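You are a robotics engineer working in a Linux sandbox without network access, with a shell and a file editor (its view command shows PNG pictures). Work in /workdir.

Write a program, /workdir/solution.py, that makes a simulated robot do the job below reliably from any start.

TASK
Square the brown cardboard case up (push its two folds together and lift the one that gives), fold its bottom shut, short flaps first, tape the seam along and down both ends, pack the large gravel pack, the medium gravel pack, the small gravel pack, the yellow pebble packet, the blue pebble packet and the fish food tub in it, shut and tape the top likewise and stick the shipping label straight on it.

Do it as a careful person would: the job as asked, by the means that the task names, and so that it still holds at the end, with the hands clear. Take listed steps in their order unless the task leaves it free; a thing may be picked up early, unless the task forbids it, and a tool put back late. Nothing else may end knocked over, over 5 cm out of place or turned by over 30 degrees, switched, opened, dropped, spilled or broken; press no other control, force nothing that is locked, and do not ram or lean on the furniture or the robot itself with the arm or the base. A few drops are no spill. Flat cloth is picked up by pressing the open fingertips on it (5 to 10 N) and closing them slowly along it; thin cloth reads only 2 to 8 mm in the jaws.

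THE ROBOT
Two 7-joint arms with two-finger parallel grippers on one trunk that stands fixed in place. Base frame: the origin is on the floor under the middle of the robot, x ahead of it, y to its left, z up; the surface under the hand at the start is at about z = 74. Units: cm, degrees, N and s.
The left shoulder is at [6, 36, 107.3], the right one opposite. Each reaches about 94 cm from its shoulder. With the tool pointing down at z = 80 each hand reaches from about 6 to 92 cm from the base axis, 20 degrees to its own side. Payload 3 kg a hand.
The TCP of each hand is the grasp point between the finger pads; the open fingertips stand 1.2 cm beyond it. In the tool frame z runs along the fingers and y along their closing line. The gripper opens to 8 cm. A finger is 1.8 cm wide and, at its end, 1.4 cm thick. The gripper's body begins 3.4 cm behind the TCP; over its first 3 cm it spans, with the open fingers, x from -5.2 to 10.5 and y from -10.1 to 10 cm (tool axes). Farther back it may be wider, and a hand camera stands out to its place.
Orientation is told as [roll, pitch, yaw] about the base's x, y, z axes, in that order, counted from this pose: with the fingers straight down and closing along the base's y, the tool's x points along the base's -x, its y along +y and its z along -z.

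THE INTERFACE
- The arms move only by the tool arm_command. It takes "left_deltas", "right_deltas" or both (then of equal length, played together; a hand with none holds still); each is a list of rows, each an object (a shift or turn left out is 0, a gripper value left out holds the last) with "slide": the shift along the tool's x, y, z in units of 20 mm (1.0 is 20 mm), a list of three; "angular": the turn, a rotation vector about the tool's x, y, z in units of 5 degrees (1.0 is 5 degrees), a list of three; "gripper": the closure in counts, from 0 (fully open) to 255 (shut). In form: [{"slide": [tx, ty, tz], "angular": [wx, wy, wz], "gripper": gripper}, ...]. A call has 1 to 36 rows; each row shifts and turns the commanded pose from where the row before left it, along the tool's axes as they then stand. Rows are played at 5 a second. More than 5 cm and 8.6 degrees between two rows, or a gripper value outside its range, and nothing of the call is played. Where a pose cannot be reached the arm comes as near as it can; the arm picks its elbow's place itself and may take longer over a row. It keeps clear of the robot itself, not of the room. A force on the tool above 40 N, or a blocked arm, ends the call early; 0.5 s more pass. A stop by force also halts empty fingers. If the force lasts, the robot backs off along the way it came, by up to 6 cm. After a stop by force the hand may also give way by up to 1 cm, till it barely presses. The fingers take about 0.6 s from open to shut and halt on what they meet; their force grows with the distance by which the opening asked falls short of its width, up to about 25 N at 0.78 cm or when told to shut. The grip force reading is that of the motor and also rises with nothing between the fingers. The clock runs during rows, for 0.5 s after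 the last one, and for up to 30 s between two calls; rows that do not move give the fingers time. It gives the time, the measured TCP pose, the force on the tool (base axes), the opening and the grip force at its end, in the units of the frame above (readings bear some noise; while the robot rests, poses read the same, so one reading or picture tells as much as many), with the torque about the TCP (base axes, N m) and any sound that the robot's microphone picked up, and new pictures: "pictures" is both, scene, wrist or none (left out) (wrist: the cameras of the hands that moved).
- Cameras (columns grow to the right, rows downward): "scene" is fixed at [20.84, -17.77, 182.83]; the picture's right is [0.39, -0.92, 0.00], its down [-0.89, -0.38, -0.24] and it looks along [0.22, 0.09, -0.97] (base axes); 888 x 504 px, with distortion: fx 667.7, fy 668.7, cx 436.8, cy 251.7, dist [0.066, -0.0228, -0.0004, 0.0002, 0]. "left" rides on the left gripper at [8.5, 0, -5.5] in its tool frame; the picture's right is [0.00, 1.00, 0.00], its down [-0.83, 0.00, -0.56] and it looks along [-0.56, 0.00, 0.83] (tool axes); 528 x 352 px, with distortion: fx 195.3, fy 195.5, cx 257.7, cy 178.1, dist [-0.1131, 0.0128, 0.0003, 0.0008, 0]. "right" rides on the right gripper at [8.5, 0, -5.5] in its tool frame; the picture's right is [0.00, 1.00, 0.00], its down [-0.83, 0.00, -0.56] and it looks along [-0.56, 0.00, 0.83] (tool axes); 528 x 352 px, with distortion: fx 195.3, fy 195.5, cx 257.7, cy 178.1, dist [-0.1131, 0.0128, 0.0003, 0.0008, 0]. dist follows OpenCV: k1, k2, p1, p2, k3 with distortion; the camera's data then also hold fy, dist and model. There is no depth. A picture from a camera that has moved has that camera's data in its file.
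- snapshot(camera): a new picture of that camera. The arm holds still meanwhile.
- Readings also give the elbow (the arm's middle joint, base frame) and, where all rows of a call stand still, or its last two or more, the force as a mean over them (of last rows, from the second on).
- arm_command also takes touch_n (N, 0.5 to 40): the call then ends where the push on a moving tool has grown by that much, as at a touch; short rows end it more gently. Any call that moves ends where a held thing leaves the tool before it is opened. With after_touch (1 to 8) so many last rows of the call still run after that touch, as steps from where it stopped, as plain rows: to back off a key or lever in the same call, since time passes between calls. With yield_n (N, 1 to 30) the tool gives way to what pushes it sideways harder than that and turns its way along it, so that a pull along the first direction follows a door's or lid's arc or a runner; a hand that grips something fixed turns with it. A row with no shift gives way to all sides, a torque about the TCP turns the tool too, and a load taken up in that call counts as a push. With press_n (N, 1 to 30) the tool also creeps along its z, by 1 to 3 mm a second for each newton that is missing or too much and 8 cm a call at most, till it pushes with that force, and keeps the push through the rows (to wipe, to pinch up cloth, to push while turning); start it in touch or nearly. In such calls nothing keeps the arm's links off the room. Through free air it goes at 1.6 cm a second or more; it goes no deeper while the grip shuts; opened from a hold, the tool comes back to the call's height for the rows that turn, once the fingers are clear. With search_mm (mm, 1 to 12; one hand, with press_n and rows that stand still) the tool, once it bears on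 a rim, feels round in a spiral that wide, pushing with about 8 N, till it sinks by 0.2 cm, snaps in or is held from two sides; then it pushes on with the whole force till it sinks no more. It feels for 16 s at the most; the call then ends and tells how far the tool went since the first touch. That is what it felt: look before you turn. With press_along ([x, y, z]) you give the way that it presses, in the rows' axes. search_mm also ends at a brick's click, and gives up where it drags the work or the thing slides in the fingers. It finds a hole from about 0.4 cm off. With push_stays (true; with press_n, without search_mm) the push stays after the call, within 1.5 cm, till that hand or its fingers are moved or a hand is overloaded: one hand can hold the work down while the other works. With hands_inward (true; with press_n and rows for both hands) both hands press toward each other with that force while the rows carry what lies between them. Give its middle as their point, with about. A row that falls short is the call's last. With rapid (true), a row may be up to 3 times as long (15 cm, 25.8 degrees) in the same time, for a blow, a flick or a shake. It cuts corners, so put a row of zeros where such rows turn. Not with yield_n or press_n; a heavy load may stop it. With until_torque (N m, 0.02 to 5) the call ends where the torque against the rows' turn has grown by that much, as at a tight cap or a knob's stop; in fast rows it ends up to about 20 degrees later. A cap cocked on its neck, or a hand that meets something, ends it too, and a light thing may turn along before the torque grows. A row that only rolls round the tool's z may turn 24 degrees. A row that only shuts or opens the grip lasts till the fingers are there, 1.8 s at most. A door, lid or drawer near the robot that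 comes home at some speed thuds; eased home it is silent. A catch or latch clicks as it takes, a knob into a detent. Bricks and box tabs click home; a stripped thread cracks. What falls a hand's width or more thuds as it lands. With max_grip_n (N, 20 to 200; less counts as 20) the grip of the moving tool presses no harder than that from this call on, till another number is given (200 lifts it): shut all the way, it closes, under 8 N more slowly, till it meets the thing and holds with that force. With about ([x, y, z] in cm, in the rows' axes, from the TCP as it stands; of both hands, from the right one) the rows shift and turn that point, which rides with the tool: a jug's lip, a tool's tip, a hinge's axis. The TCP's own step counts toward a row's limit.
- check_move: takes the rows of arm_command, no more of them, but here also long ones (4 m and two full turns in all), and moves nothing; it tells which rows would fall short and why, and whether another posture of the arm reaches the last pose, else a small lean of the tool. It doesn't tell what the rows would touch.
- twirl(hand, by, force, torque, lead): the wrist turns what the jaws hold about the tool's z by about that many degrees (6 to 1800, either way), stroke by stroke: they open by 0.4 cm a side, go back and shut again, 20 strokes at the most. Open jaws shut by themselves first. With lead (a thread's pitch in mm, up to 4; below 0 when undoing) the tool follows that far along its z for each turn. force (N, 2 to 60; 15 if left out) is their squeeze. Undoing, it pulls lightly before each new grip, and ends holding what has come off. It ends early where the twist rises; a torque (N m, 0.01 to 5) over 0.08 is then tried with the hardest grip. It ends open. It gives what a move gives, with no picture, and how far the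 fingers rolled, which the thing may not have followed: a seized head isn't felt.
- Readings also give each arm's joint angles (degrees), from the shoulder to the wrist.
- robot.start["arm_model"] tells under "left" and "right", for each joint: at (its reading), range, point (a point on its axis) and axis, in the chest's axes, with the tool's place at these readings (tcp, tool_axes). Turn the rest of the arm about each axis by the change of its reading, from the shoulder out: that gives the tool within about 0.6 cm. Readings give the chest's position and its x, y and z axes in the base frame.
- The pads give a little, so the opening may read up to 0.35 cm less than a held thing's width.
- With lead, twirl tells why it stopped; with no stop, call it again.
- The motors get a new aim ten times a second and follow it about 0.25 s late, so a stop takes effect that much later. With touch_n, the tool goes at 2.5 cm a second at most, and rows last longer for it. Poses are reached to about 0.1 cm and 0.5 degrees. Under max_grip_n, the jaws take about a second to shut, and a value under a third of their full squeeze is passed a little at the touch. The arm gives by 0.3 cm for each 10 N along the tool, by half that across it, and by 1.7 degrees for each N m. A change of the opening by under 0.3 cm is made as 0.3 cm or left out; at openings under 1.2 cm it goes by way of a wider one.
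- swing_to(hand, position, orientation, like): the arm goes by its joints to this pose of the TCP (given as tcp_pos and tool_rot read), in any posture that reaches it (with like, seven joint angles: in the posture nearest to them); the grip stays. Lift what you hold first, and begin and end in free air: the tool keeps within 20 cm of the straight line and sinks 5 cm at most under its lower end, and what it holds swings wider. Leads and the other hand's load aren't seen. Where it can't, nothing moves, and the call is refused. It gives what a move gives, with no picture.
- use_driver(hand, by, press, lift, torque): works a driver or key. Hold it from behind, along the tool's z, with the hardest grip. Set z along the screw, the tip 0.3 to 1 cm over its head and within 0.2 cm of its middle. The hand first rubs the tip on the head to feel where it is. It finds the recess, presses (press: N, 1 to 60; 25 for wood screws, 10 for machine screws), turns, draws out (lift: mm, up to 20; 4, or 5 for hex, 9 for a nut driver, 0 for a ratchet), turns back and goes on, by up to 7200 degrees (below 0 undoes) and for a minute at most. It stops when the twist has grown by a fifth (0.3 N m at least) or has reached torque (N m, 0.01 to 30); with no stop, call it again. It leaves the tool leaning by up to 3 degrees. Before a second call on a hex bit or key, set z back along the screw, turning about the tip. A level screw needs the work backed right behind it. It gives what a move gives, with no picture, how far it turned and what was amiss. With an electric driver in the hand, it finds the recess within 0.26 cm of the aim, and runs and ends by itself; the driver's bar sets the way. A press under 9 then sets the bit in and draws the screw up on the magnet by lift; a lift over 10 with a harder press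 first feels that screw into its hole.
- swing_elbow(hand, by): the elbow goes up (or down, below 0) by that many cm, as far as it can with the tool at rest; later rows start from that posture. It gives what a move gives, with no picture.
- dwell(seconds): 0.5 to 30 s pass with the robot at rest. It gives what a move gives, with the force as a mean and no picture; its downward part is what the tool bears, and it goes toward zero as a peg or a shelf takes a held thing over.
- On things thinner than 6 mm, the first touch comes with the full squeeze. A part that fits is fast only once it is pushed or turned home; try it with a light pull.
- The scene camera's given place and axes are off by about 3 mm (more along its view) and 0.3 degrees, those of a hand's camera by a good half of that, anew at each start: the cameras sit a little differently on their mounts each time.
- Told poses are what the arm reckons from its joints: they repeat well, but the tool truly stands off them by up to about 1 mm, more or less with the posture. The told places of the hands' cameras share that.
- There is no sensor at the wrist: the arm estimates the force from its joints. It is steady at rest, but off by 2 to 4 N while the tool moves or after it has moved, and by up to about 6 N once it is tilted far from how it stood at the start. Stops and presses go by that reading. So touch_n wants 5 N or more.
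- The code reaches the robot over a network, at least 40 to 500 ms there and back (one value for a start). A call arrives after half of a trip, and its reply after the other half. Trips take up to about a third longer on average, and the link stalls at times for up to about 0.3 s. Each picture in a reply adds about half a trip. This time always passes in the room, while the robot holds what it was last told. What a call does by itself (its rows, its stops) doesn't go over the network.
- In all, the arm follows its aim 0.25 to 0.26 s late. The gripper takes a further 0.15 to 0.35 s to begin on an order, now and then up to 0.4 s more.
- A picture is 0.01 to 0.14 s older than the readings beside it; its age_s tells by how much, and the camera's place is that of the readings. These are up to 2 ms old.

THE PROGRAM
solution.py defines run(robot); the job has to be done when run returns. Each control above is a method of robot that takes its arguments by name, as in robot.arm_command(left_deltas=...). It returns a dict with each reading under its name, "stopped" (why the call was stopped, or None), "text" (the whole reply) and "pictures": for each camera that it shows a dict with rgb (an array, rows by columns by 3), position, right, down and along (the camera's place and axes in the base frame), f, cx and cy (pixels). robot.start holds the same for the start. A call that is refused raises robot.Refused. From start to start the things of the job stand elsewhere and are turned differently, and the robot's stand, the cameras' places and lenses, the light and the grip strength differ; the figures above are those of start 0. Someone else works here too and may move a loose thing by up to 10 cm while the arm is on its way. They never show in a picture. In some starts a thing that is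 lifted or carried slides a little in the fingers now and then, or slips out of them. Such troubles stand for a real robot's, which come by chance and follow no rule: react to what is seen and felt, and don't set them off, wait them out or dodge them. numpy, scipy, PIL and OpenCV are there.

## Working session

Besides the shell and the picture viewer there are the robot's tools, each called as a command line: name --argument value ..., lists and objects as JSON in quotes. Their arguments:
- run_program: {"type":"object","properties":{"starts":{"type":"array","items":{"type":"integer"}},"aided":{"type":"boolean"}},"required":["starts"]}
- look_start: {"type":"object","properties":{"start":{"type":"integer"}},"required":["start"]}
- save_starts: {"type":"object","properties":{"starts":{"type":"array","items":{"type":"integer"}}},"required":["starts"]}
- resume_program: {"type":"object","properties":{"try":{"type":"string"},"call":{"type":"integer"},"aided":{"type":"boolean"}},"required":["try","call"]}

Start 0 reads:
clock: 0.0
left_tcp_pos: [40.82, 4.38, 108.29]
left_tool_rot: [0.0, 0.0, 0.0]
left_contact_force: [0.0, 0.0, 0.0]
left_torque: [0.0, 0.0, 0.0]
left_width: 8.02
left_grip_force: 0.0
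left_joint angles: [35.5, -13.8, 6.4, 132.1, 1.7, 61.7, 40.9]
left_elbow: [5.8, 35.01, 139.91]
right_tcp_pos: [48.25, -37.98, 107.43]
right_tool_rot: [0.0, 0.0, 0.0]
right_contact_force: [0.0, 0.0, 0.0]
right_torque: [0.0, 0.0, 0.0]
right_width: 8.02
right_grip_force: 0.1
right_joint angles: [-2.6, -21.7, -0.1, 141.0, -0.1, 60.7, -2.7]
right_elbow: [2.01, -35.8, 139.71]
chest position: [-0.0, 0.01, 107.29]
chest axes: [[1.0, 0.0, 0.0], [0.0, 1.0, 0.0], [0.0, 0.0, 1.0]]
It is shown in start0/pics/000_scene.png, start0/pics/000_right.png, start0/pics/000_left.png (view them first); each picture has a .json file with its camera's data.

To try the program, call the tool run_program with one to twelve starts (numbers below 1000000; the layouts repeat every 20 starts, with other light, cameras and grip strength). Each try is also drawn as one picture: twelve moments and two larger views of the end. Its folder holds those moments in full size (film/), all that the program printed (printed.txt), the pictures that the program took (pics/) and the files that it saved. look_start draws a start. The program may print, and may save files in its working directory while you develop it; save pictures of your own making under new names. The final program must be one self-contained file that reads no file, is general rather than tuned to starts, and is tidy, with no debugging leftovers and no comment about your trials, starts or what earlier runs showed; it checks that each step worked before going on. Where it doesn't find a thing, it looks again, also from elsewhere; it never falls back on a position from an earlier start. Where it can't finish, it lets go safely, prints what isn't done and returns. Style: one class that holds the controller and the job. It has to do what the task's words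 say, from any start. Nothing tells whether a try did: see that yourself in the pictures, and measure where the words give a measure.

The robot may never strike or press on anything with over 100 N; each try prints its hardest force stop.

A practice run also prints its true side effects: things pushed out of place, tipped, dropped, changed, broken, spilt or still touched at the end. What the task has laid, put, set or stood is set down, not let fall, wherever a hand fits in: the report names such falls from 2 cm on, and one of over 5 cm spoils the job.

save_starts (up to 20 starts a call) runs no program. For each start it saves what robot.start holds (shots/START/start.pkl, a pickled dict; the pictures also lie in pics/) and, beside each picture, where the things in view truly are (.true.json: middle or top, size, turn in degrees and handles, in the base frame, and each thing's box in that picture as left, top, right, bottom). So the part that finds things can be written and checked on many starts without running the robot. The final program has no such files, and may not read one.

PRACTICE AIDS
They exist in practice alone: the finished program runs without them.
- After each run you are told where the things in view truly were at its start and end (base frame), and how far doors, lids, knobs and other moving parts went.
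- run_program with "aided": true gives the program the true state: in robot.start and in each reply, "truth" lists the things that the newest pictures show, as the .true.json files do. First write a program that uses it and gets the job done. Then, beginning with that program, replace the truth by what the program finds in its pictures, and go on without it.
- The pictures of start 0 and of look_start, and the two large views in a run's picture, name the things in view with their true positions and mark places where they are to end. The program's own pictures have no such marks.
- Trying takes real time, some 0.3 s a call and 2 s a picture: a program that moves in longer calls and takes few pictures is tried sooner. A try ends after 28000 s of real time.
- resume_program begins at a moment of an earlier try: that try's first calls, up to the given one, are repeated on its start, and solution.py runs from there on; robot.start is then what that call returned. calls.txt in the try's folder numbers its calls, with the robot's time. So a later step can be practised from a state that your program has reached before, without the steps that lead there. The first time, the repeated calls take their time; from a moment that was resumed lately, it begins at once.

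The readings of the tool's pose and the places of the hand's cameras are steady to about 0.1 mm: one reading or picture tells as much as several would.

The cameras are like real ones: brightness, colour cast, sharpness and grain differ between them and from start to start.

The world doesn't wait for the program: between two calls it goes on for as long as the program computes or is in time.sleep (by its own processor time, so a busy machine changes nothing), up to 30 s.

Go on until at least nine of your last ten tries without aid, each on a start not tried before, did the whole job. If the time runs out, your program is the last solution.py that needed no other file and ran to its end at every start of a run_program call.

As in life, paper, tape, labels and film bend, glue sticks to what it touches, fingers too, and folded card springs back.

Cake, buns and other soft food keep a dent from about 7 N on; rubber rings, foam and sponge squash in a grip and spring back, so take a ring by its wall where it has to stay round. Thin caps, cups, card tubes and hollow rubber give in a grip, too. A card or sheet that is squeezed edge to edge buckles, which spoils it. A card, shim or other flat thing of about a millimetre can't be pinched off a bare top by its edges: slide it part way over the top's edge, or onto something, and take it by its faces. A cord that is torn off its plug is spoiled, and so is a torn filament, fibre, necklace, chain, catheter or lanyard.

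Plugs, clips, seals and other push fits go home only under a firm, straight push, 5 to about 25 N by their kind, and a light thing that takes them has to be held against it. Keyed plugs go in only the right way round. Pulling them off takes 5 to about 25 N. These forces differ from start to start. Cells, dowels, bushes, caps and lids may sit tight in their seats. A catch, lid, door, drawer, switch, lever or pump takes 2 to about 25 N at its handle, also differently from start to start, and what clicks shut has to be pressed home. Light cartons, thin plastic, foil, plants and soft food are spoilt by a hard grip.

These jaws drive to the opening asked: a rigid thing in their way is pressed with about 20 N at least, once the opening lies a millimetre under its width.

```bash
cd /workdir; ls -laR . | head -50; cat start0/pics/*.json; nproc; free -g; python3 -V; pip list 2>/dev/null
```

```text
.:
total 16
drwxr-xr-x  4 agent agent 4096 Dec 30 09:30 .
drwxr-xr-x 22 root  root  4096 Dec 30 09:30 ..
drwxr-xr-x  2 agent agent 4096 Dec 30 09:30 pics
drwxr-xr-x  3 agent agent 4096 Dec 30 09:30 start0

./pics:
total 8
drwxr-xr-x 2 agent agent 4096 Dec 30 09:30 .
drwxr-xr-x 4 agent agent 4096 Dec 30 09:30 ..

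./start0:
total 12
drwxr-xr-x 3 agent agent 4096 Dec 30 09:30 .
drwxr-xr-x 4 agent agent 4096 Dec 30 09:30 ..
drwxr-xr-x 2 agent agent 4096 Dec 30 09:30 pics

./start0/pics:
total 1116
drwxr-xr-x 2 agent agent   4096 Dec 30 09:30 .
drwxr-xr-x 3 agent agent   4096 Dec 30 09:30 ..
-rw-r--r-- 1 agent agent    269 Jan  1  1970 000_left.json
-rw-r--r-- 1 agent agent 290265 Jan  1  1970 000_left.png
-rw-r--r-- 1 agent agent    274 Jan  1  1970 000_right.json
-rw-r--r-- 1 agent agent 259729 Jan  1  1970 000_right.png
-rw-r--r-- 1 agent agent    271 Jan  1  1970 000_scene.json
-rw-r--r-- 1 agent agent 569142 Jan  1  1970 000_scene.png
{"position": [32.27, 4.4, 113.74], "right": [0.0002, 1.0, -0.0006], "down": [0.8268, 0.0002, 0.5626], "along": [0.5626, -0.0006, -0.8268], "f": 195.3, "cx": 257.7, "cy": 178.1, "fy": 195.5, "dist": [-0.1131, 0.0128, 0.0003, 0.0008, 0], "model": "radial", "age_s": 0.09}{"position": [39.79, -37.93, 112.93], "right": [-0.0003, 1.0, -0.0008], "down": [0.8265, 0.0008, 0.5629], "along": [0.5629, -0.0006, -0.8265], "f": 195.3, "cx": 257.7, "cy": 178.1, "fy": 195.5, "dist": [-0.1131, 0.0128, 0.0003, 0.0008, 0], "model": "radial", "age_s": 0.117}{"position": [20.84, -17.77, 182.83], "right": [0.3914, -0.9202, 0.0], "down": [-0.8933, -0.38, -0.2401], "along": [0.221, 0.094, -0.9707], "f": 667.7, "cx": 436.8, "cy": 251.7, "fy": 668.7, "dist": [0.066, -0.0228, -0.0004, 0.0002, 0], "model": "radial", "age_s": 0.105}2
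               total        used        free      shared  buff/cache   available
Mem:               3           0           3           0           0           3
Swap:              0           0           0
Python 3.13.15
```

View /workdir/start0/pics/000_scene.png

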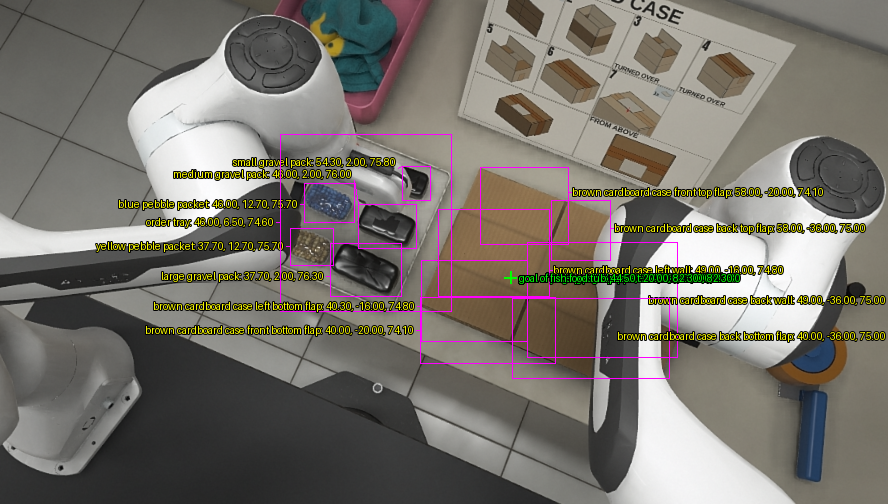

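View /workdir/start0/pics/000_right.png

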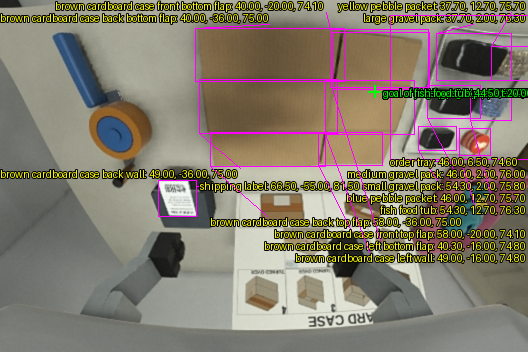

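View /workdir/start0/pics/000_left.png

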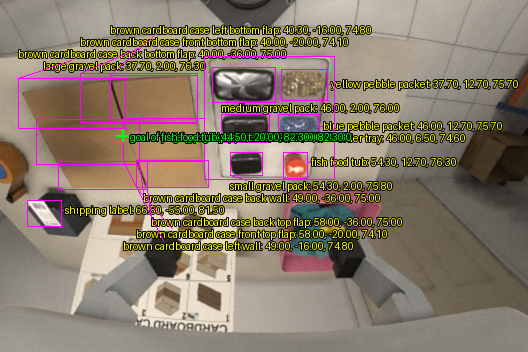

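save_starts --starts '[0,1,2,3,4,5,6,7,8,9,10,11,12,13,14,15,16,17,18,19]'

```text
shots/0: start.pkl, pics/000_scene.true.json, pics/000_right.true.json, pics/000_left.true.json
shots/1: start.pkl, pics/000_scene.true.json, pics/000_right.true.json, pics/000_left.true.json
shots/2: start.pkl, pics/000_scene.true.json, pics/000_right.true.json, pics/000_left.true.json
shots/3: start.pkl, pics/000_scene.true.json, pics/000_right.true.json, pics/000_left.true.json
shots/4: start.pkl, pics/000_scene.true.json, pics/000_right.true.json, pics/000_left.true.json
shots/5: start.pkl, pics/000_scene.true.json, pics/000_right.true.json, pics/000_left.true.json
shots/6: start.pkl, pics/000_scene.true.json, pics/000_right.true.json, pics/000_left.true.json
shots/7: start.pkl, pics/000_scene.true.json, pics/000_right.true.json, pics/000_left.true.json
shots/8: start.pkl, pics/000_scene.true.json, pics/000_right.true.json, pics/000_left.true.json
shots/9: start.pkl, pics/000_scene.true.json, pics/000_right.true.json, pics/000_left.true.json
shots/10: start.pkl, pics/000_scene.true.json, pics/000_right.true.json, pics/000_left.true.json
shots/11: start.pkl, pics/000_scene.true.json, pics/000_right.true.json, pics/000_left.true.json
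shots/12: start.pkl, pics/000_scene.true.json, pics/000_right.true.json, pics/000_left.true.json
shots/13: start.pkl, pics/000_scene.true.json, pics/000_right.true.json, pics/000_left.true.json
shots/14: start.pkl, pics/000_scene.true.json, pics/000_right.true.json, pics/000_left.true.json
shots/15: start.pkl, pics/000_scene.true.json, pics/000_right.true.json, pics/000_left.true.json
shots/16: start.pkl, pics/000_scene.true.json, pics/000_right.true.json, pics/000_left.true.json
shots/17: start.pkl, pics/000_scene.true.json, pics/000_right.true.json, pics/000_left.true.json
shots/18: start.pkl, pics/000_scene.true.json, pics/000_right.true.json, pics/000_left.true.json
shots/19: start.pkl, pics/000_scene.true.json, pics/000_right.true.json, pics/000_left.true.json
```

```bash
cd /workdir; ls -R . | head -80; python3 -c "
import numpy, scipy, cv2, PIL
print(numpy.__version__, scipy.__version__, cv2.__version__, PIL.__version__)
try:
    import matplotlib; print('mpl')
except Exception as e: print(e)
"
```

```text
.:
pics
shots
start0

./pics:

./shots:
0
1
10
11
12
13
14
15
16
17
18
19
2
3
4
5
6
7
8
9

./shots/0:
pics
start.pkl

./shots/0/pics:
000_left.json
000_left.png
000_left.true.json
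000_right.json
000_right.png
000_right.true.json
000_scene.json
000_scene.png
000_scene.true.json

./shots/1:
pics
start.pkl

./shots/1/pics:
000_left.json
000_left.png
000_left.true.json
000_right.json
000_right.png
000_right.true.json
000_scene.json
000_scene.png
000_scene.true.json

./shots/10:
pics
start.pkl

./shots/10/pics:
000_left.json
000_left.png
000_left.true.json
000_right.json
000_right.png
000_right.true.json
000_scene.json
000_scene.png
000_scene.true.json

./shots/11:
pics
start.pkl

./shots/11/pics:
000_left.json
2.3.5 1.16.1 4.12.0 12.3.0
No module named 'matplotlib'
```

```bash
cd /workdir; cat shots/0/pics/000_scene.true.json; echo; cat shots/0/pics/000_right.true.json; echo; python3 -c "
import pickle
d=pickle.load(open('shots/0/start.pkl','rb'))
for k,v in d.items():
    if k=='pictures': 
        for c,p in v.items(): print(c,{a:(b if a!='rgb' else b.shape) for a,b in p.items()})
    else: print(k,':',v)
"
```

```text
{"time_s": 0.0, "things": [{"name": "large gravel pack", "centre": [37.7, 2.0, 76.3], "size": [10.8, 5.4, 3.9], "yaw": -92.0, "tilt": 0, "foot_top_z": [74.4, 78.3], "box": [330, 243, 401, 296]}, {"name": "brown cardboard case inside", "top": [44.5, -20.0, 82.3], "size": [22.8, 14.8], "yaw": -90.0}, {"name": "medium gravel pack", "centre": [46.0, 2.0, 76.0], "size": [9.2, 5.0, 3.3], "yaw": -89.0, "tilt": 0, "foot_top_z": [74.4, 77.7], "box": [358, 204, 416, 248]}, {"name": "small gravel pack", "centre": [54.3, 2.0, 75.8], "size": [7.0, 4.4, 2.8], "yaw": -86.0, "tilt": 0, "foot_top_z": [74.4, 77.2], "box": [402, 166, 430, 200]}, {"name": "yellow pebble packet", "centre": [37.7, 12.7, 75.7], "size": [7.6, 4.7, 2.6], "yaw": -88.0, "tilt": 0, "foot_top_z": [74.4, 77.0], "box": [290, 228, 333, 265]}, {"name": "blue pebble packet", "centre":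 [46.0, 12.7, 75.7], "size": [7.6, 4.7, 2.6], "yaw": -93.0, "tilt": 0, "foot_top_z": [74.4, 77.0], "box": [304, 183, 354, 222]}, {"name": "fish food tub", "centre": [54.3, 12.7, 76.3], "size": [4.8, 4.8, 3.8], "yaw": -90.0, "tilt": 0, "foot_top_z": [74.4, 78.2]}, {"name": "shipping label", "centre": [66.5, -55.0, 81.5], "size": [6.4, 9.6, 0.0], "yaw": -90.0, "tilt": 0, "foot_top_z": [81.4, 81.6]}, {"name": "brown cardboard case back wall", "centre": [49.0, -36.0, 75.0], "moves": "turns", "axis": [-1.0, 0.0, 0.0], "pivot": [49.0, -48.0, 74.9], "now": 178.0, "shut_open": [90.0, 0.0], "box": [527, 242, 677, 357]}, {"name": "brown cardboard case back bottom flap", "centre": [40.0, -36.0, 75.0], "handles": [[36.7, -39.9, 75.0]], "moves": "turns", "axis": [0.0, -1.0, 0.0], "pivot": [44.0, -36.0, 75.0], "now": 0.0, "shut_open": [90.0, 0.0], "box": [512, 298, 669, 378]}, {"name": "brown cardboard case back top flap", "centre": [58.0, -36.0, 75.0], "handles": [[61.3, -36.0, 75.0]], "moves": "turns", "axis": [0.0, 1.0, 0.0], "pivot": [54.0, -36.0, 75.0], "now": 0.0, "shut_open": [90.0, 0.0], "box": [551, 200, 610, 260]}, {"name": "order tray", "centre": [46.0, 6.5, 74.6], "size": [22.0, 26.0, 1.2], "yaw": -90.0, "tilt": 0, "foot_top_z": [74.0, 75.2], "box": [280, 134, 451, 311]}, {"name": "brown cardboard case front bottom flap", "centre": [40.0, -20.0, 74.1], "handles": [[36.7, -16.1, 74.1]], "moves": "turns", "axis": [0.0, 1.0, 0.0], "pivot": [44.0, -20.0, 74.1], "now": 0.0, "shut_open": [90.0, 0.0], "box": [420, 297, 555, 363]}, {"name": "brown cardboard case front top flap", "centre": [58.0, -20.0, 74.1], "handles": [[61.3, -20.0, 74.1]], "moves": "turns", "axis": [0.0, -1.0, 0.0], "pivot": [54.0, -20.0, 74.1], "now": 0.0, "shut_open": [90.0, 0.0], "box": [480, 167, 568, 244]},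 {"name": "brown cardboard case left bottom flap", "centre": [40.3, -16.0, 74.8], "handles": [[37.1, -18.6, 74.9]], "moves": "turns", "axis": [0.0, -1.0, 0.03], "pivot": [44.3, -16.0, 74.8], "now": 0.0, "shut_open": [90.0, 0.0], "box": [421, 260, 527, 341]}, {"name": "brown cardboard case left wall", "centre": [49.0, -16.0, 74.8], "moves": "turns", "axis": [-1.0, 0.0, 0.0], "pivot": [49.0, -24.0, 74.9], "now": 2.0, "shut_open": [90.0, 0.0], "box": [438, 209, 549, 296]}]}
{"time_s": 0.0, "things": [{"name": "large gravel pack", "centre": [37.7, 2.0, 76.3], "size": [10.8, 5.4, 3.9], "yaw": -92.0, "tilt": 0, "foot_top_z": [74.4, 78.3], "box": [436, 33, 511, 80]}, {"name": "brown cardboard case inside", "top": [44.5, -20.0, 82.3], "size": [22.8, 14.8], "yaw": -90.0}, {"name": "medium gravel pack", "centre": [46.0, 2.0, 76.0], "size": [9.2, 5.0, 3.3], "yaw": -89.0, "tilt": 0, "foot_top_z": [74.4, 77.7], "box": [427, 85, 480, 118]}, {"name": "small gravel pack", "centre": [54.3, 2.0, 75.8], "size": [7.0, 4.4, 2.8], "yaw": -86.0, "tilt": 0, "foot_top_z": [74.4, 77.2], "box": [418, 126, 456, 150]}, {"name": "yellow pebble packet", "centre": [37.7, 12.7, 75.7], "size": [7.6, 4.7, 2.6], "yaw": -88.0, "tilt": 0, "foot_top_z": [74.4, 77.0], "box": [491, 46, 531, 80]}, {"name": "blue pebble packet", "centre": [46.0, 12.7, 75.7], "size": [7.6, 4.7, 2.6], "yaw": -93.0, "tilt": 0, "foot_top_z": [74.4, 77.0], "box": [470, 90, 511, 120]}, {"name": "fish food tub", "centre": [54.3, 12.7, 76.3], "size": [4.8, 4.8, 3.8], "yaw": -90.0, "tilt": 0, "foot_top_z": [74.4, 78.2], "box": [459, 128, 490, 155]}, {"name": "shipping label", "centre": [66.5, -55.0, 81.5], "size": [6.4, 9.6, 0.0], "yaw": -90.0, "tilt": 0, "foot_top_z": [81.4, 81.6], "box": [158, 180, 196, 216]}, {"name": "brown cardboard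 case back wall", "centre": [49.0, -36.0, 75.0], "moves": "turns", "axis": [-1.0, 0.0, 0.0], "pivot": [49.0, -48.0, 74.9], "now": 178.0, "shut_open": [90.0, 0.0], "box": [199, 79, 337, 133]}, {"name": "brown cardboard case back bottom flap", "centre": [40.0, -36.0, 75.0], "handles": [[36.7, -39.9, 75.0]], "moves": "turns", "axis": [0.0, -1.0, 0.0], "pivot": [44.0, -36.0, 75.0], "now": 0.0, "shut_open": [90.0, 0.0], "box": [195, 28, 344, 81]}, {"name": "brown cardboard case back top flap", "centre": [58.0, -36.0, 75.0], "handles": [[61.3, -36.0, 75.0]], "moves": "turns", "axis": [0.0, 1.0, 0.0], "pivot": [54.0, -36.0, 75.0], "now": 0.0, "shut_open": [90.0, 0.0], "box": [210, 132, 325, 166]}, {"name": "order tray", "centre": [46.0, 6.5, 74.6], "size": [22.0, 26.0, 1.2], "yaw": -90.0, "tilt": 0, "foot_top_z": [74.0, 75.2], "box": [390, 15, 534, 159]}, {"name": "brown cardboard case front bottom flap", "centre": [40.0, -20.0, 74.1], "handles": [[36.7, -16.1, 74.1]], "moves": "turns", "axis": [0.0, 1.0, 0.0], "pivot": [44.0, -20.0, 74.1], "now": 0.0, "shut_open": [90.0, 0.0], "box": [330, 29, 428, 87]}, {"name": "brown cardboard case front top flap", "centre": [58.0, -20.0, 74.1], "handles": [[61.3, -20.0, 74.1]], "moves": "turns", "axis": [0.0, -1.0, 0.0], "pivot": [54.0, -20.0, 74.1], "now": 0.0, "shut_open": [90.0, 0.0], "box": [318, 132, 382, 165]}, {"name": "brown cardboard case left bottom flap", "centre": [40.3, -16.0, 74.8], "handles": [[37.1, -18.6, 74.9]], "moves": "turns", "axis": [0.0, -1.0, 0.03], "pivot": [44.3, -16.0, 74.8], "now": 0.0, "shut_open": [90.0, 0.0], "box": [332, 32, 429, 89]}, {"name": "brown cardboard case left wall", "centre": [49.0, -16.0, 74.8], "moves": "turns", "axis": [-1.0, 0.0, 0.0], "pivot": [49.0, -24.0, 74.9], "now": 2.0, "shut_open": [90.0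, 0.0], "box": [325, 80, 414, 134]}]}
stopped : None
text : clock: 0.0
left_tcp_pos: [40.82, 4.38, 108.29]
left_tool_rot: [0.0, 0.0, 0.0]
left_contact_force: [0.0, 0.0, 0.0]
left_torque: [0.0, 0.0, 0.0]
left_width: 8.02
left_grip_force: 0.0
left_joint angles: [35.5, -13.8, 6.4, 132.1, 1.7, 61.7, 40.9]
left_elbow: [5.8, 35.01, 139.91]
right_tcp_pos: [48.25, -37.98, 107.43]
right_tool_rot: [0.0, 0.0, 0.0]
right_contact_force: [0.0, 0.0, 0.0]
right_torque: [0.0, 0.0, 0.0]
right_width: 8.02
right_grip_force: 0.1
right_joint angles: [-2.6, -21.7, -0.1, 141.0, -0.1, 60.7, -2.7]
right_elbow: [2.01, -35.8, 139.71]
chest position: [-0.0, 0.01, 107.29]
chest axes: [[1.0, 0.0, 0.0], [0.0, 1.0, 0.0], [0.0, 0.0, 1.0]]
clock : 0.0
left_tcp_pos : [40.82, 4.38, 108.29]
left_tool_rot : [0.0, 0.0, 0.0]
left_contact_force : [0.0, 0.0, 0.0]
left_torque : [0.0, 0.0, 0.0]
left_width : 8.02
left_grip_force : 0.0
left_joint angles : [35.5, -13.8, 6.4, 132.1, 1.7, 61.7, 40.9]
left_elbow : [5.8, 35.01, 139.91]
right_tcp_pos : [48.25, -37.98, 107.43]
right_tool_rot : [0.0, 0.0, 0.0]
right_contact_force : [0.0, 0.0, 0.0]
right_torque : [0.0, 0.0, 0.0]
right_width : 8.02
right_grip_force : 0.1
right_joint angles : [-2.6, -21.7, -0.1, 141.0, -0.1, 60.7, -2.7]
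right_elbow : [2.01, -35.8, 139.71]
chest position : [-0.0, 0.01, 107.29]
chest axes : [[1.0, 0.0, 0.0], [0.0, 1.0, 0.0], [0.0, 0.0, 1.0]]
scene {'position': array([ 20.84, -17.77, 182.83]), 'right': array([ 0.3914, -0.9202,  0.    ]), 'down': array([-0.8933, -0.38  , -0.2401]), 'along': array([ 0.221 ,  0.094 , -0.9707]), 'f': 667.7, 'cx': 436.8, 'cy': 251.7, 'fy': 668.7, 'dist': array([ 0.066 , -0.0228, -0.0004,  0.0002,  0.    ]), 'model': 'radial', 'age_s': 0.105, 'rgb': (504, 888, 3)}
right {'position': array([ 39.79, -37.93, 112.93]), 'right': array([-3.e-04,  1.e+00, -8.e-04]), 'down': array([8.265e-01, 8.000e-04, 5.629e-01]), 'along': array([ 5.629e-01, -6.000e-04, -8.265e-01]), 'f': 195.3, 'cx': 257.7, 'cy': 178.1, 'fy': 195.5, 'dist': array([-0.1131,  0.0128,  0.0003,  0.0008,  0.    ]), 'model': 'radial', 'age_s': 0.117, 'rgb': (352, 528, 3)}
left {'position': array([ 32.27,   4.4 , 113.74]), 'right': array([ 2.e-04,  1.e+00, -6.e-04]), 'down': array([8.268e-01, 2.000e-04, 5.626e-01]), 'along': array([ 5.626e-01, -6.000e-04, -8.268e-01]), 'f': 195.3, 'cx': 257.7, 'cy': 178.1, 'fy': 195.5, 'dist': array([-0.1131,  0.0128,  0.0003,  0.0008,  0.    ]), 'model': 'radial', 'age_s': 0.09, 'rgb': (352, 528, 3)}
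arm_model : {'left': {'at': [35.49, -13.83, 6.38, 132.05, 1.74, 61.73, 40.87], 'range': [[-164.0, 164.0], [-99.0, 99.0], [-164.0, 164.0], [6.0, 174.0], [-164.0, 164.0], [-33.0, 179.0], [-209.0, 119.0]], 'point': [[6.0, 36.0, 0.0], [6.0, 36.0, 0.0], [-0.15, 40.39, 30.68], [5.8, 35.02, 32.64], [34.16, 10.15, 21.71], [34.16, 10.15, 21.71], [40.82, 4.39, 11.0]], 'axis': [[0.0, 0.0, -1.0], [0.5805, 0.8142, 0.0], [0.1947, -0.1388, -0.971], [0.6648, 0.7465, 0.0266], [-0.6659, 0.5761, 0.4739], [0.6542, 0.7563, -0.0001], [0.0003, -0.0001, 1.0]], 'slides': [False, False, False, False, False, False, False], 'tcp': [40.81, 4.39, 1.0], 'tool_axes': [[-1.0, -0.0001, 0.0003], [-0.0001, 1.0, 0.0001], [-0.0003, 0.0001, -1.0]]}, 'right': {'at': [-2.57, -21.71, -0.1, 141.0, -0.05, 60.71, -2.66], 'range': [[-164.0, 164.0], [-99.0, 99.0], [-164.0, 164.0], [6.0, 174.0], [-164.0, 164.0], [-33.0, 179.0], [-209.0, 119.0]], 'point': [[6.0, -36.0, 0.0], [6.0, -36.0, 0.0], [-5.68, -35.48, 29.36], [1.98, -35.83, 32.41], [39.47, -37.57, 20.82], [39.47, -37.57, 20.82], [48.26, -37.98, 10.12]], 'axis': [[0.0, 0.0, 1.0], [0.0448, 0.999, 0.0], [-0.3695, 0.0166, 0.9291], [0.0465, 0.9989, 0.0007], [0.8713, -0.0402, -0.4892], [0.046, 0.9989, -0.0001], [0.0, -0.0001, -1.0]], 'slides': [False, False, False, False, False, False, False], 'tcp': [48.26, -37.98, 0.12], 'tool_axes': [[-1.0, -0.0005, 0.0], [-0.0005, 1.0, -0.0001], [0.0, -0.0001, -1.0]]}}
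```

View /workdir/shots/0/pics/000_scene.png

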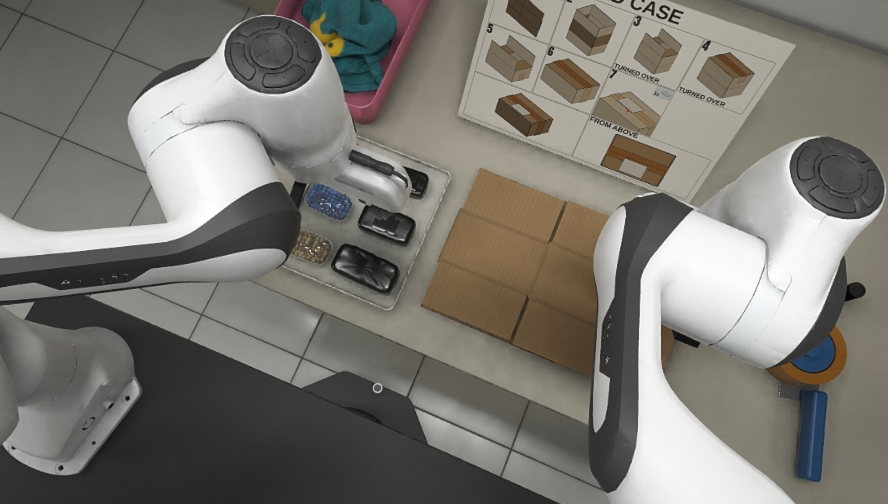

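```bash
cd /workdir; mkdir -p tmp; cat > tools_mont.py <<'E'
import sys, cv2, numpy as np
def mont(files, out, cols=3, scale=1.0, labels=None):
    ims=[cv2.imread(f) if isinstance(f,str) else f for f in files]
    ims=[cv2.resize(i,None,fx=scale,fy=scale,interpolation=cv2.INTER_AREA if scale<1 else cv2.INTER_CUBIC) for i in ims]
    h=max(i.shape[0] for i in ims); w=max(i.shape[1] for i in ims)
    rows=(len(ims)+cols-1)//cols
    M=np.zeros((rows*h,cols*w,3),np.uint8)
    for k,i in enumerate(ims):
        M[(k//cols)*h:(k//cols)*h+i.shape[0],(k%cols)*w:(k%cols)*w+i.shape[1]]=i
        t=labels[k] if labels else (files[k].split('/')[-1] if isinstance(files[k],str) else str(k))
        cv2.putText(M,t,((k%cols)*w+4,(k//cols)*h+16),cv2.FONT_HERSHEY_SIMPLEX,0.55,(0,255,255),2)
    cv2.imwrite(out,M)
if __name__=='__main__':
    mont(sys.argv[4:],sys.argv[1],int(sys.argv[2]),float(sys.argv[3]))
E
python3 -c "
from tools_mont import *
mont([f'shots/{i}/pics/000_scene.png' for i in range(20)],'tmp/scenes.png',4,0.56,[str(i) for i in range(20)])
mont([f'shots/{i}/pics/000_right.png' for i in range(20)],'tmp/rights.png',4,0.95,[str(i) for i in range(20)])
"
python3 - <<'E'
import json,pickle
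for i in range(20):
    T={}
    for c in ['scene','left','right']:
        for t in json.load(open(f'shots/{i}/pics/000_{c}.true.json'))['things']: T[t['name']]=t
    d=pickle.load(open(f'shots/{i}/start.pkl','rb'))
    g=lambda n,k: T.get(n,{}).get(k)
    print(i,'in',g('brown cardboard case inside','top'),g('brown cardboard case inside','size'),g('brown cardboard case inside','yaw'),'bw',g('brown cardboard case back wall','pivot'),g('brown cardboard case back wall','axis'),'lab',g('shipping label','centre'),g('shipping label','yaw'),g('shipping label','size'),'tray',g('order tray','centre'),g('order tray','yaw'), d['chest position'],d['left_tcp_pos'],d['right_tcp_pos'], d['scene']['position'] if 'scene' in d else d['pictures']['scene']['position'])
E
```

```text
0 in [44.5, -20.0, 82.3] [22.8, 14.8] -90.0 bw [49.0, -48.0, 74.9] [-1.0, 0.0, 0.0] lab [66.5, -55.0, 81.5] -90.0 [6.4, 9.6, 0.0] tray [46.0, 6.5, 74.6] -90.0 [-0.0, 0.01, 107.29] [40.82, 4.38, 108.29] [48.25, -37.98, 107.43] [ 20.84 -17.77 182.83]
1 in [40.1, -13.3, 82.3] [22.8, 14.8] -95.0 bw None None lab [63.6, -49.3, 81.5] -88.0 [6.4, 9.6, 0.0] tray [41.7, 22.9, 74.6] 6.0 [0.02, 0.01, 107.29] [47.33, 23.92, 100.0] [61.89, -27.76, 108.0] [ 11.41 -88.03 138.23]
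2 in [40.9, -11.1, 82.3] [22.8, 14.8] -75.0 bw [52.5, -37.0, 74.9] [-0.97, -0.26, 0.0] lab [71.5, -45.0, 81.5] -90.0 [6.4, 9.6, 0.0] tray [49.5, 27.4, 74.6] 91.0 [0.01, 0.02, 107.29] [48.7, 22.81, 98.38] [64.6, -17.37, 108.41] [ 16.06 -75.91 145.95]
3 in [41.5, -19.5, 82.3] [22.8, 14.8] -81.0 bw [50.1, -46.5, 74.9] [-0.99, -0.15, 0.0] lab [66.9, -50.0, 81.5] -90.0 [6.4, 9.6, 0.0] tray [43.2, 12.6, 74.6] -178.0 [-0.0, -0.01, 107.32] [40.66, 5.52, 106.15] [57.58, -38.1, 105.43] [ 26.22 -20.2  184.55]
4 in [46.9, -10.9, 82.3] [22.8, 14.8] -77.0 bw [57.4, -37.3, 74.9] [-0.98, -0.22, 0.0] lab [72.0, -44.7, 81.5] -89.0 [6.4, 9.6, 0.0] tray [50.3, 17.6, 74.6] -93.0 [0.01, -0.0, 107.3] [53.41, 19.42, 106.84] [55.93, -30.19, 100.52] [ 19.31 -12.89 216.92]
5 in [49.0, -16.5, 82.3] [22.8, 14.8] -78.0 bw [58.9, -43.1, 74.9] [-0.98, -0.2, 0.0] lab [76.5, -50.0, 81.5] -90.0 [6.4, 9.6, 0.0] tray [53.6, 12.9, 74.6] -89.0 [0.0, -0.01, 107.31] [51.29, 14.19, 101.88] [59.51, -26.42, 103.92] [  6.58  -0.79 209.91]
6 in [59.5, -10.0, 82.3] [22.8, 14.8] -90.0 bw [64.0, -38.0, 74.9] [-1.0, 0.0, 0.0] lab [81.5, -45.0, 81.5] -90.0 [6.4, 9.6, 0.0] tray [58.2, 22.8, 74.6] 4.0 [0.0, 0.0, 107.31] [53.75, 26.81, 102.42] [56.69, -22.94, 98.87] [ 29.2    5.08 183.38]
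7 in [38.1, -11.3, 82.3] [22.8, 14.8] -90.0 bw [42.7, -39.3, 74.9] [-1.0, -0.01, 0.0] lab [69.5, -44.8, 81.5] -90.0 [6.4, 9.6, 0.0] tray [44.7, 17.2, 74.6] -88.0 [-0.0, 0.0, 107.31] [55.27, 21.74, 99.14] [47.28, -26.5, 101.84] [ 47.12  94.86 174.37]
8 in [59.5, -10.0, 82.3] [22.8, 14.8] -90.0 bw [64.0, -38.0, 74.9] [-1.0, 0.0, 0.0] lab [81.5, -45.0, 81.5] -90.0 [6.4, 9.6, 0.0] tray [59.8, 28.0, 74.6] -94.0 [0.0, -0.0, 107.29] [59.48, 32.79, 98.02] [58.1, -24.22, 107.44] [ 36.59  -3.41 188.48]
9 in [58.1, -9.3, 82.3] [22.8, 14.8] -89.0 bw [62.9, -37.2, 74.9] [-1.0, -0.01, 0.0] lab [81.5, -45.0, 81.5] -90.0 [6.4, 9.6, 0.0] tray [61.0, 16.5, 74.6] -90.0 [-0.01, 0.01, 107.29] [53.01, 19.3, 101.06] [58.38, -29.55, 99.69] [ 29.47 -17.28 180.99]
10 in [44.5, -10.0, 82.3] [22.8, 14.8] -90.0 bw [49.0, -38.0, 74.9] [-1.0, 0.0, 0.0] lab [66.5, -45.0, 81.5] -90.0 [6.4, 9.6, 0.0] tray [46.0, 16.5, 74.6] -90.0 [0.01, 0.01, 107.29] [58.61, 29.54, 99.92] [45.15, -24.52, 101.34] [  9.26  -3.71 217.16]
11 in [44.5, -10.0, 82.3] [22.8, 14.8] -90.0 bw None None lab [66.5, -45.0, 81.5] -90.0 [6.4, 9.6, 0.0] tray [43.4, 25.2, 74.6] -90.0 [0.01, 0.01, 107.32] [53.4, 29.6, 98.57] [54.31, -13.61, 106.2] [ 14.37 -74.94 156.31]
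12 in [36.8, -5.7, 82.3] [22.8, 14.8] -101.0 bw [35.7, -34.0, 74.9] [-0.98, 0.2, 0.0] lab [63.4, -44.9, 81.5] -89.0 [6.4, 9.6, 0.0] tray None None [0.02, -0.01, 107.3] [55.87, 29.44, 104.26] [53.83, -21.0, 101.0] [ -1.31 -77.46 145.28]
13 in [50.5, -7.2, 82.3] [22.8, 14.8] -92.0 bw [54.0, -35.4, 74.9] [-1.0, 0.03, 0.0] lab [74.5, -44.9, 81.5] -89.0 [6.4, 9.6, 0.0] tray [49.3, 18.9, 74.6] -94.0 [-0.01, 0.01, 107.31] [55.24, 30.89, 107.0] [53.95, -19.73, 105.15] [ 16.93   8.8  180.07]
14 in [37.6, -8.6, 82.3] [22.8, 14.8] -83.0 bw [45.3, -35.9, 74.9] [-0.99, -0.12, 0.0] lab [64.8, -44.0, 81.5] -91.0 [6.4, 9.6, 0.0] tray None None [-0.02, 0.02, 107.29] [49.93, 18.49, 107.84] [62.09, -18.96, 100.08] [ -1.89 -71.48 152.13]
15 in [34.5, -24.3, 82.3] [22.8, 14.8] -92.0 bw [38.0, -52.4, 74.9] [-1.0, 0.03, 0.0] lab [61.5, -55.0, 81.5] -90.0 [6.4, 9.6, 0.0] tray None None [-0.0, 0.0, 107.3] [68.13, 3.8, 100.27] [41.28, -30.55, 101.46] [ 16.72   4.54 176.24]
16 in [44.6, -12.4, 82.3] [22.8, 14.8] -78.0 bw [54.8, -38.9, 74.9] [-0.98, -0.21, 0.0] lab [71.5, -45.0, 81.5] -90.0 [6.4, 9.6, 0.0] tray [50.9, 18.6, 74.6] -89.0 [-0.01, -0.0, 107.3] [60.08, 26.32, 102.96] [60.06, -23.44, 103.64] [ 23.25   3.36 181.5 ]
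17 in [39.5, -10.0, 82.3] [22.8, 14.8] -90.0 bw [44.0, -38.0, 74.9] [-1.0, 0.0, 0.0] lab [61.5, -45.0, 81.5] -90.0 [6.4, 9.6, 0.0] tray [41.0, 16.5, 74.6] -90.0 [-0.01, 0.03, 107.29] [63.51, 22.63, 98.74] [57.12, -25.24, 106.87] [  6.23  10.7  177.45]
18 in [39.5, -10.0, 82.3] [22.8, 14.8] -90.0 bw [44.0, -38.0, 74.9] [-1.0, 0.0, 0.0] lab [61.5, -45.0, 81.5] -90.0 [6.4, 9.6, 0.0] tray [41.0, 16.5, 74.6] -90.0 [-0.01, -0.01, 107.3] [48.85, 24.39, 99.13] [49.54, -18.54, 108.64] [  1.88 -78.56 145.86]
19 in [39.5, -10.0, 82.3] [22.8, 14.8] -90.0 bw [44.0, -38.0, 74.9] [-1.0, 0.0, 0.0] lab [61.5, -45.0, 81.5] -90.0 [6.4, 9.6, 0.0] tray None None [0.01, -0.01, 107.3] [61.29, 31.66, 105.4] [58.44, -32.19, 103.91] [ 21.95 -85.48 145.95]
```

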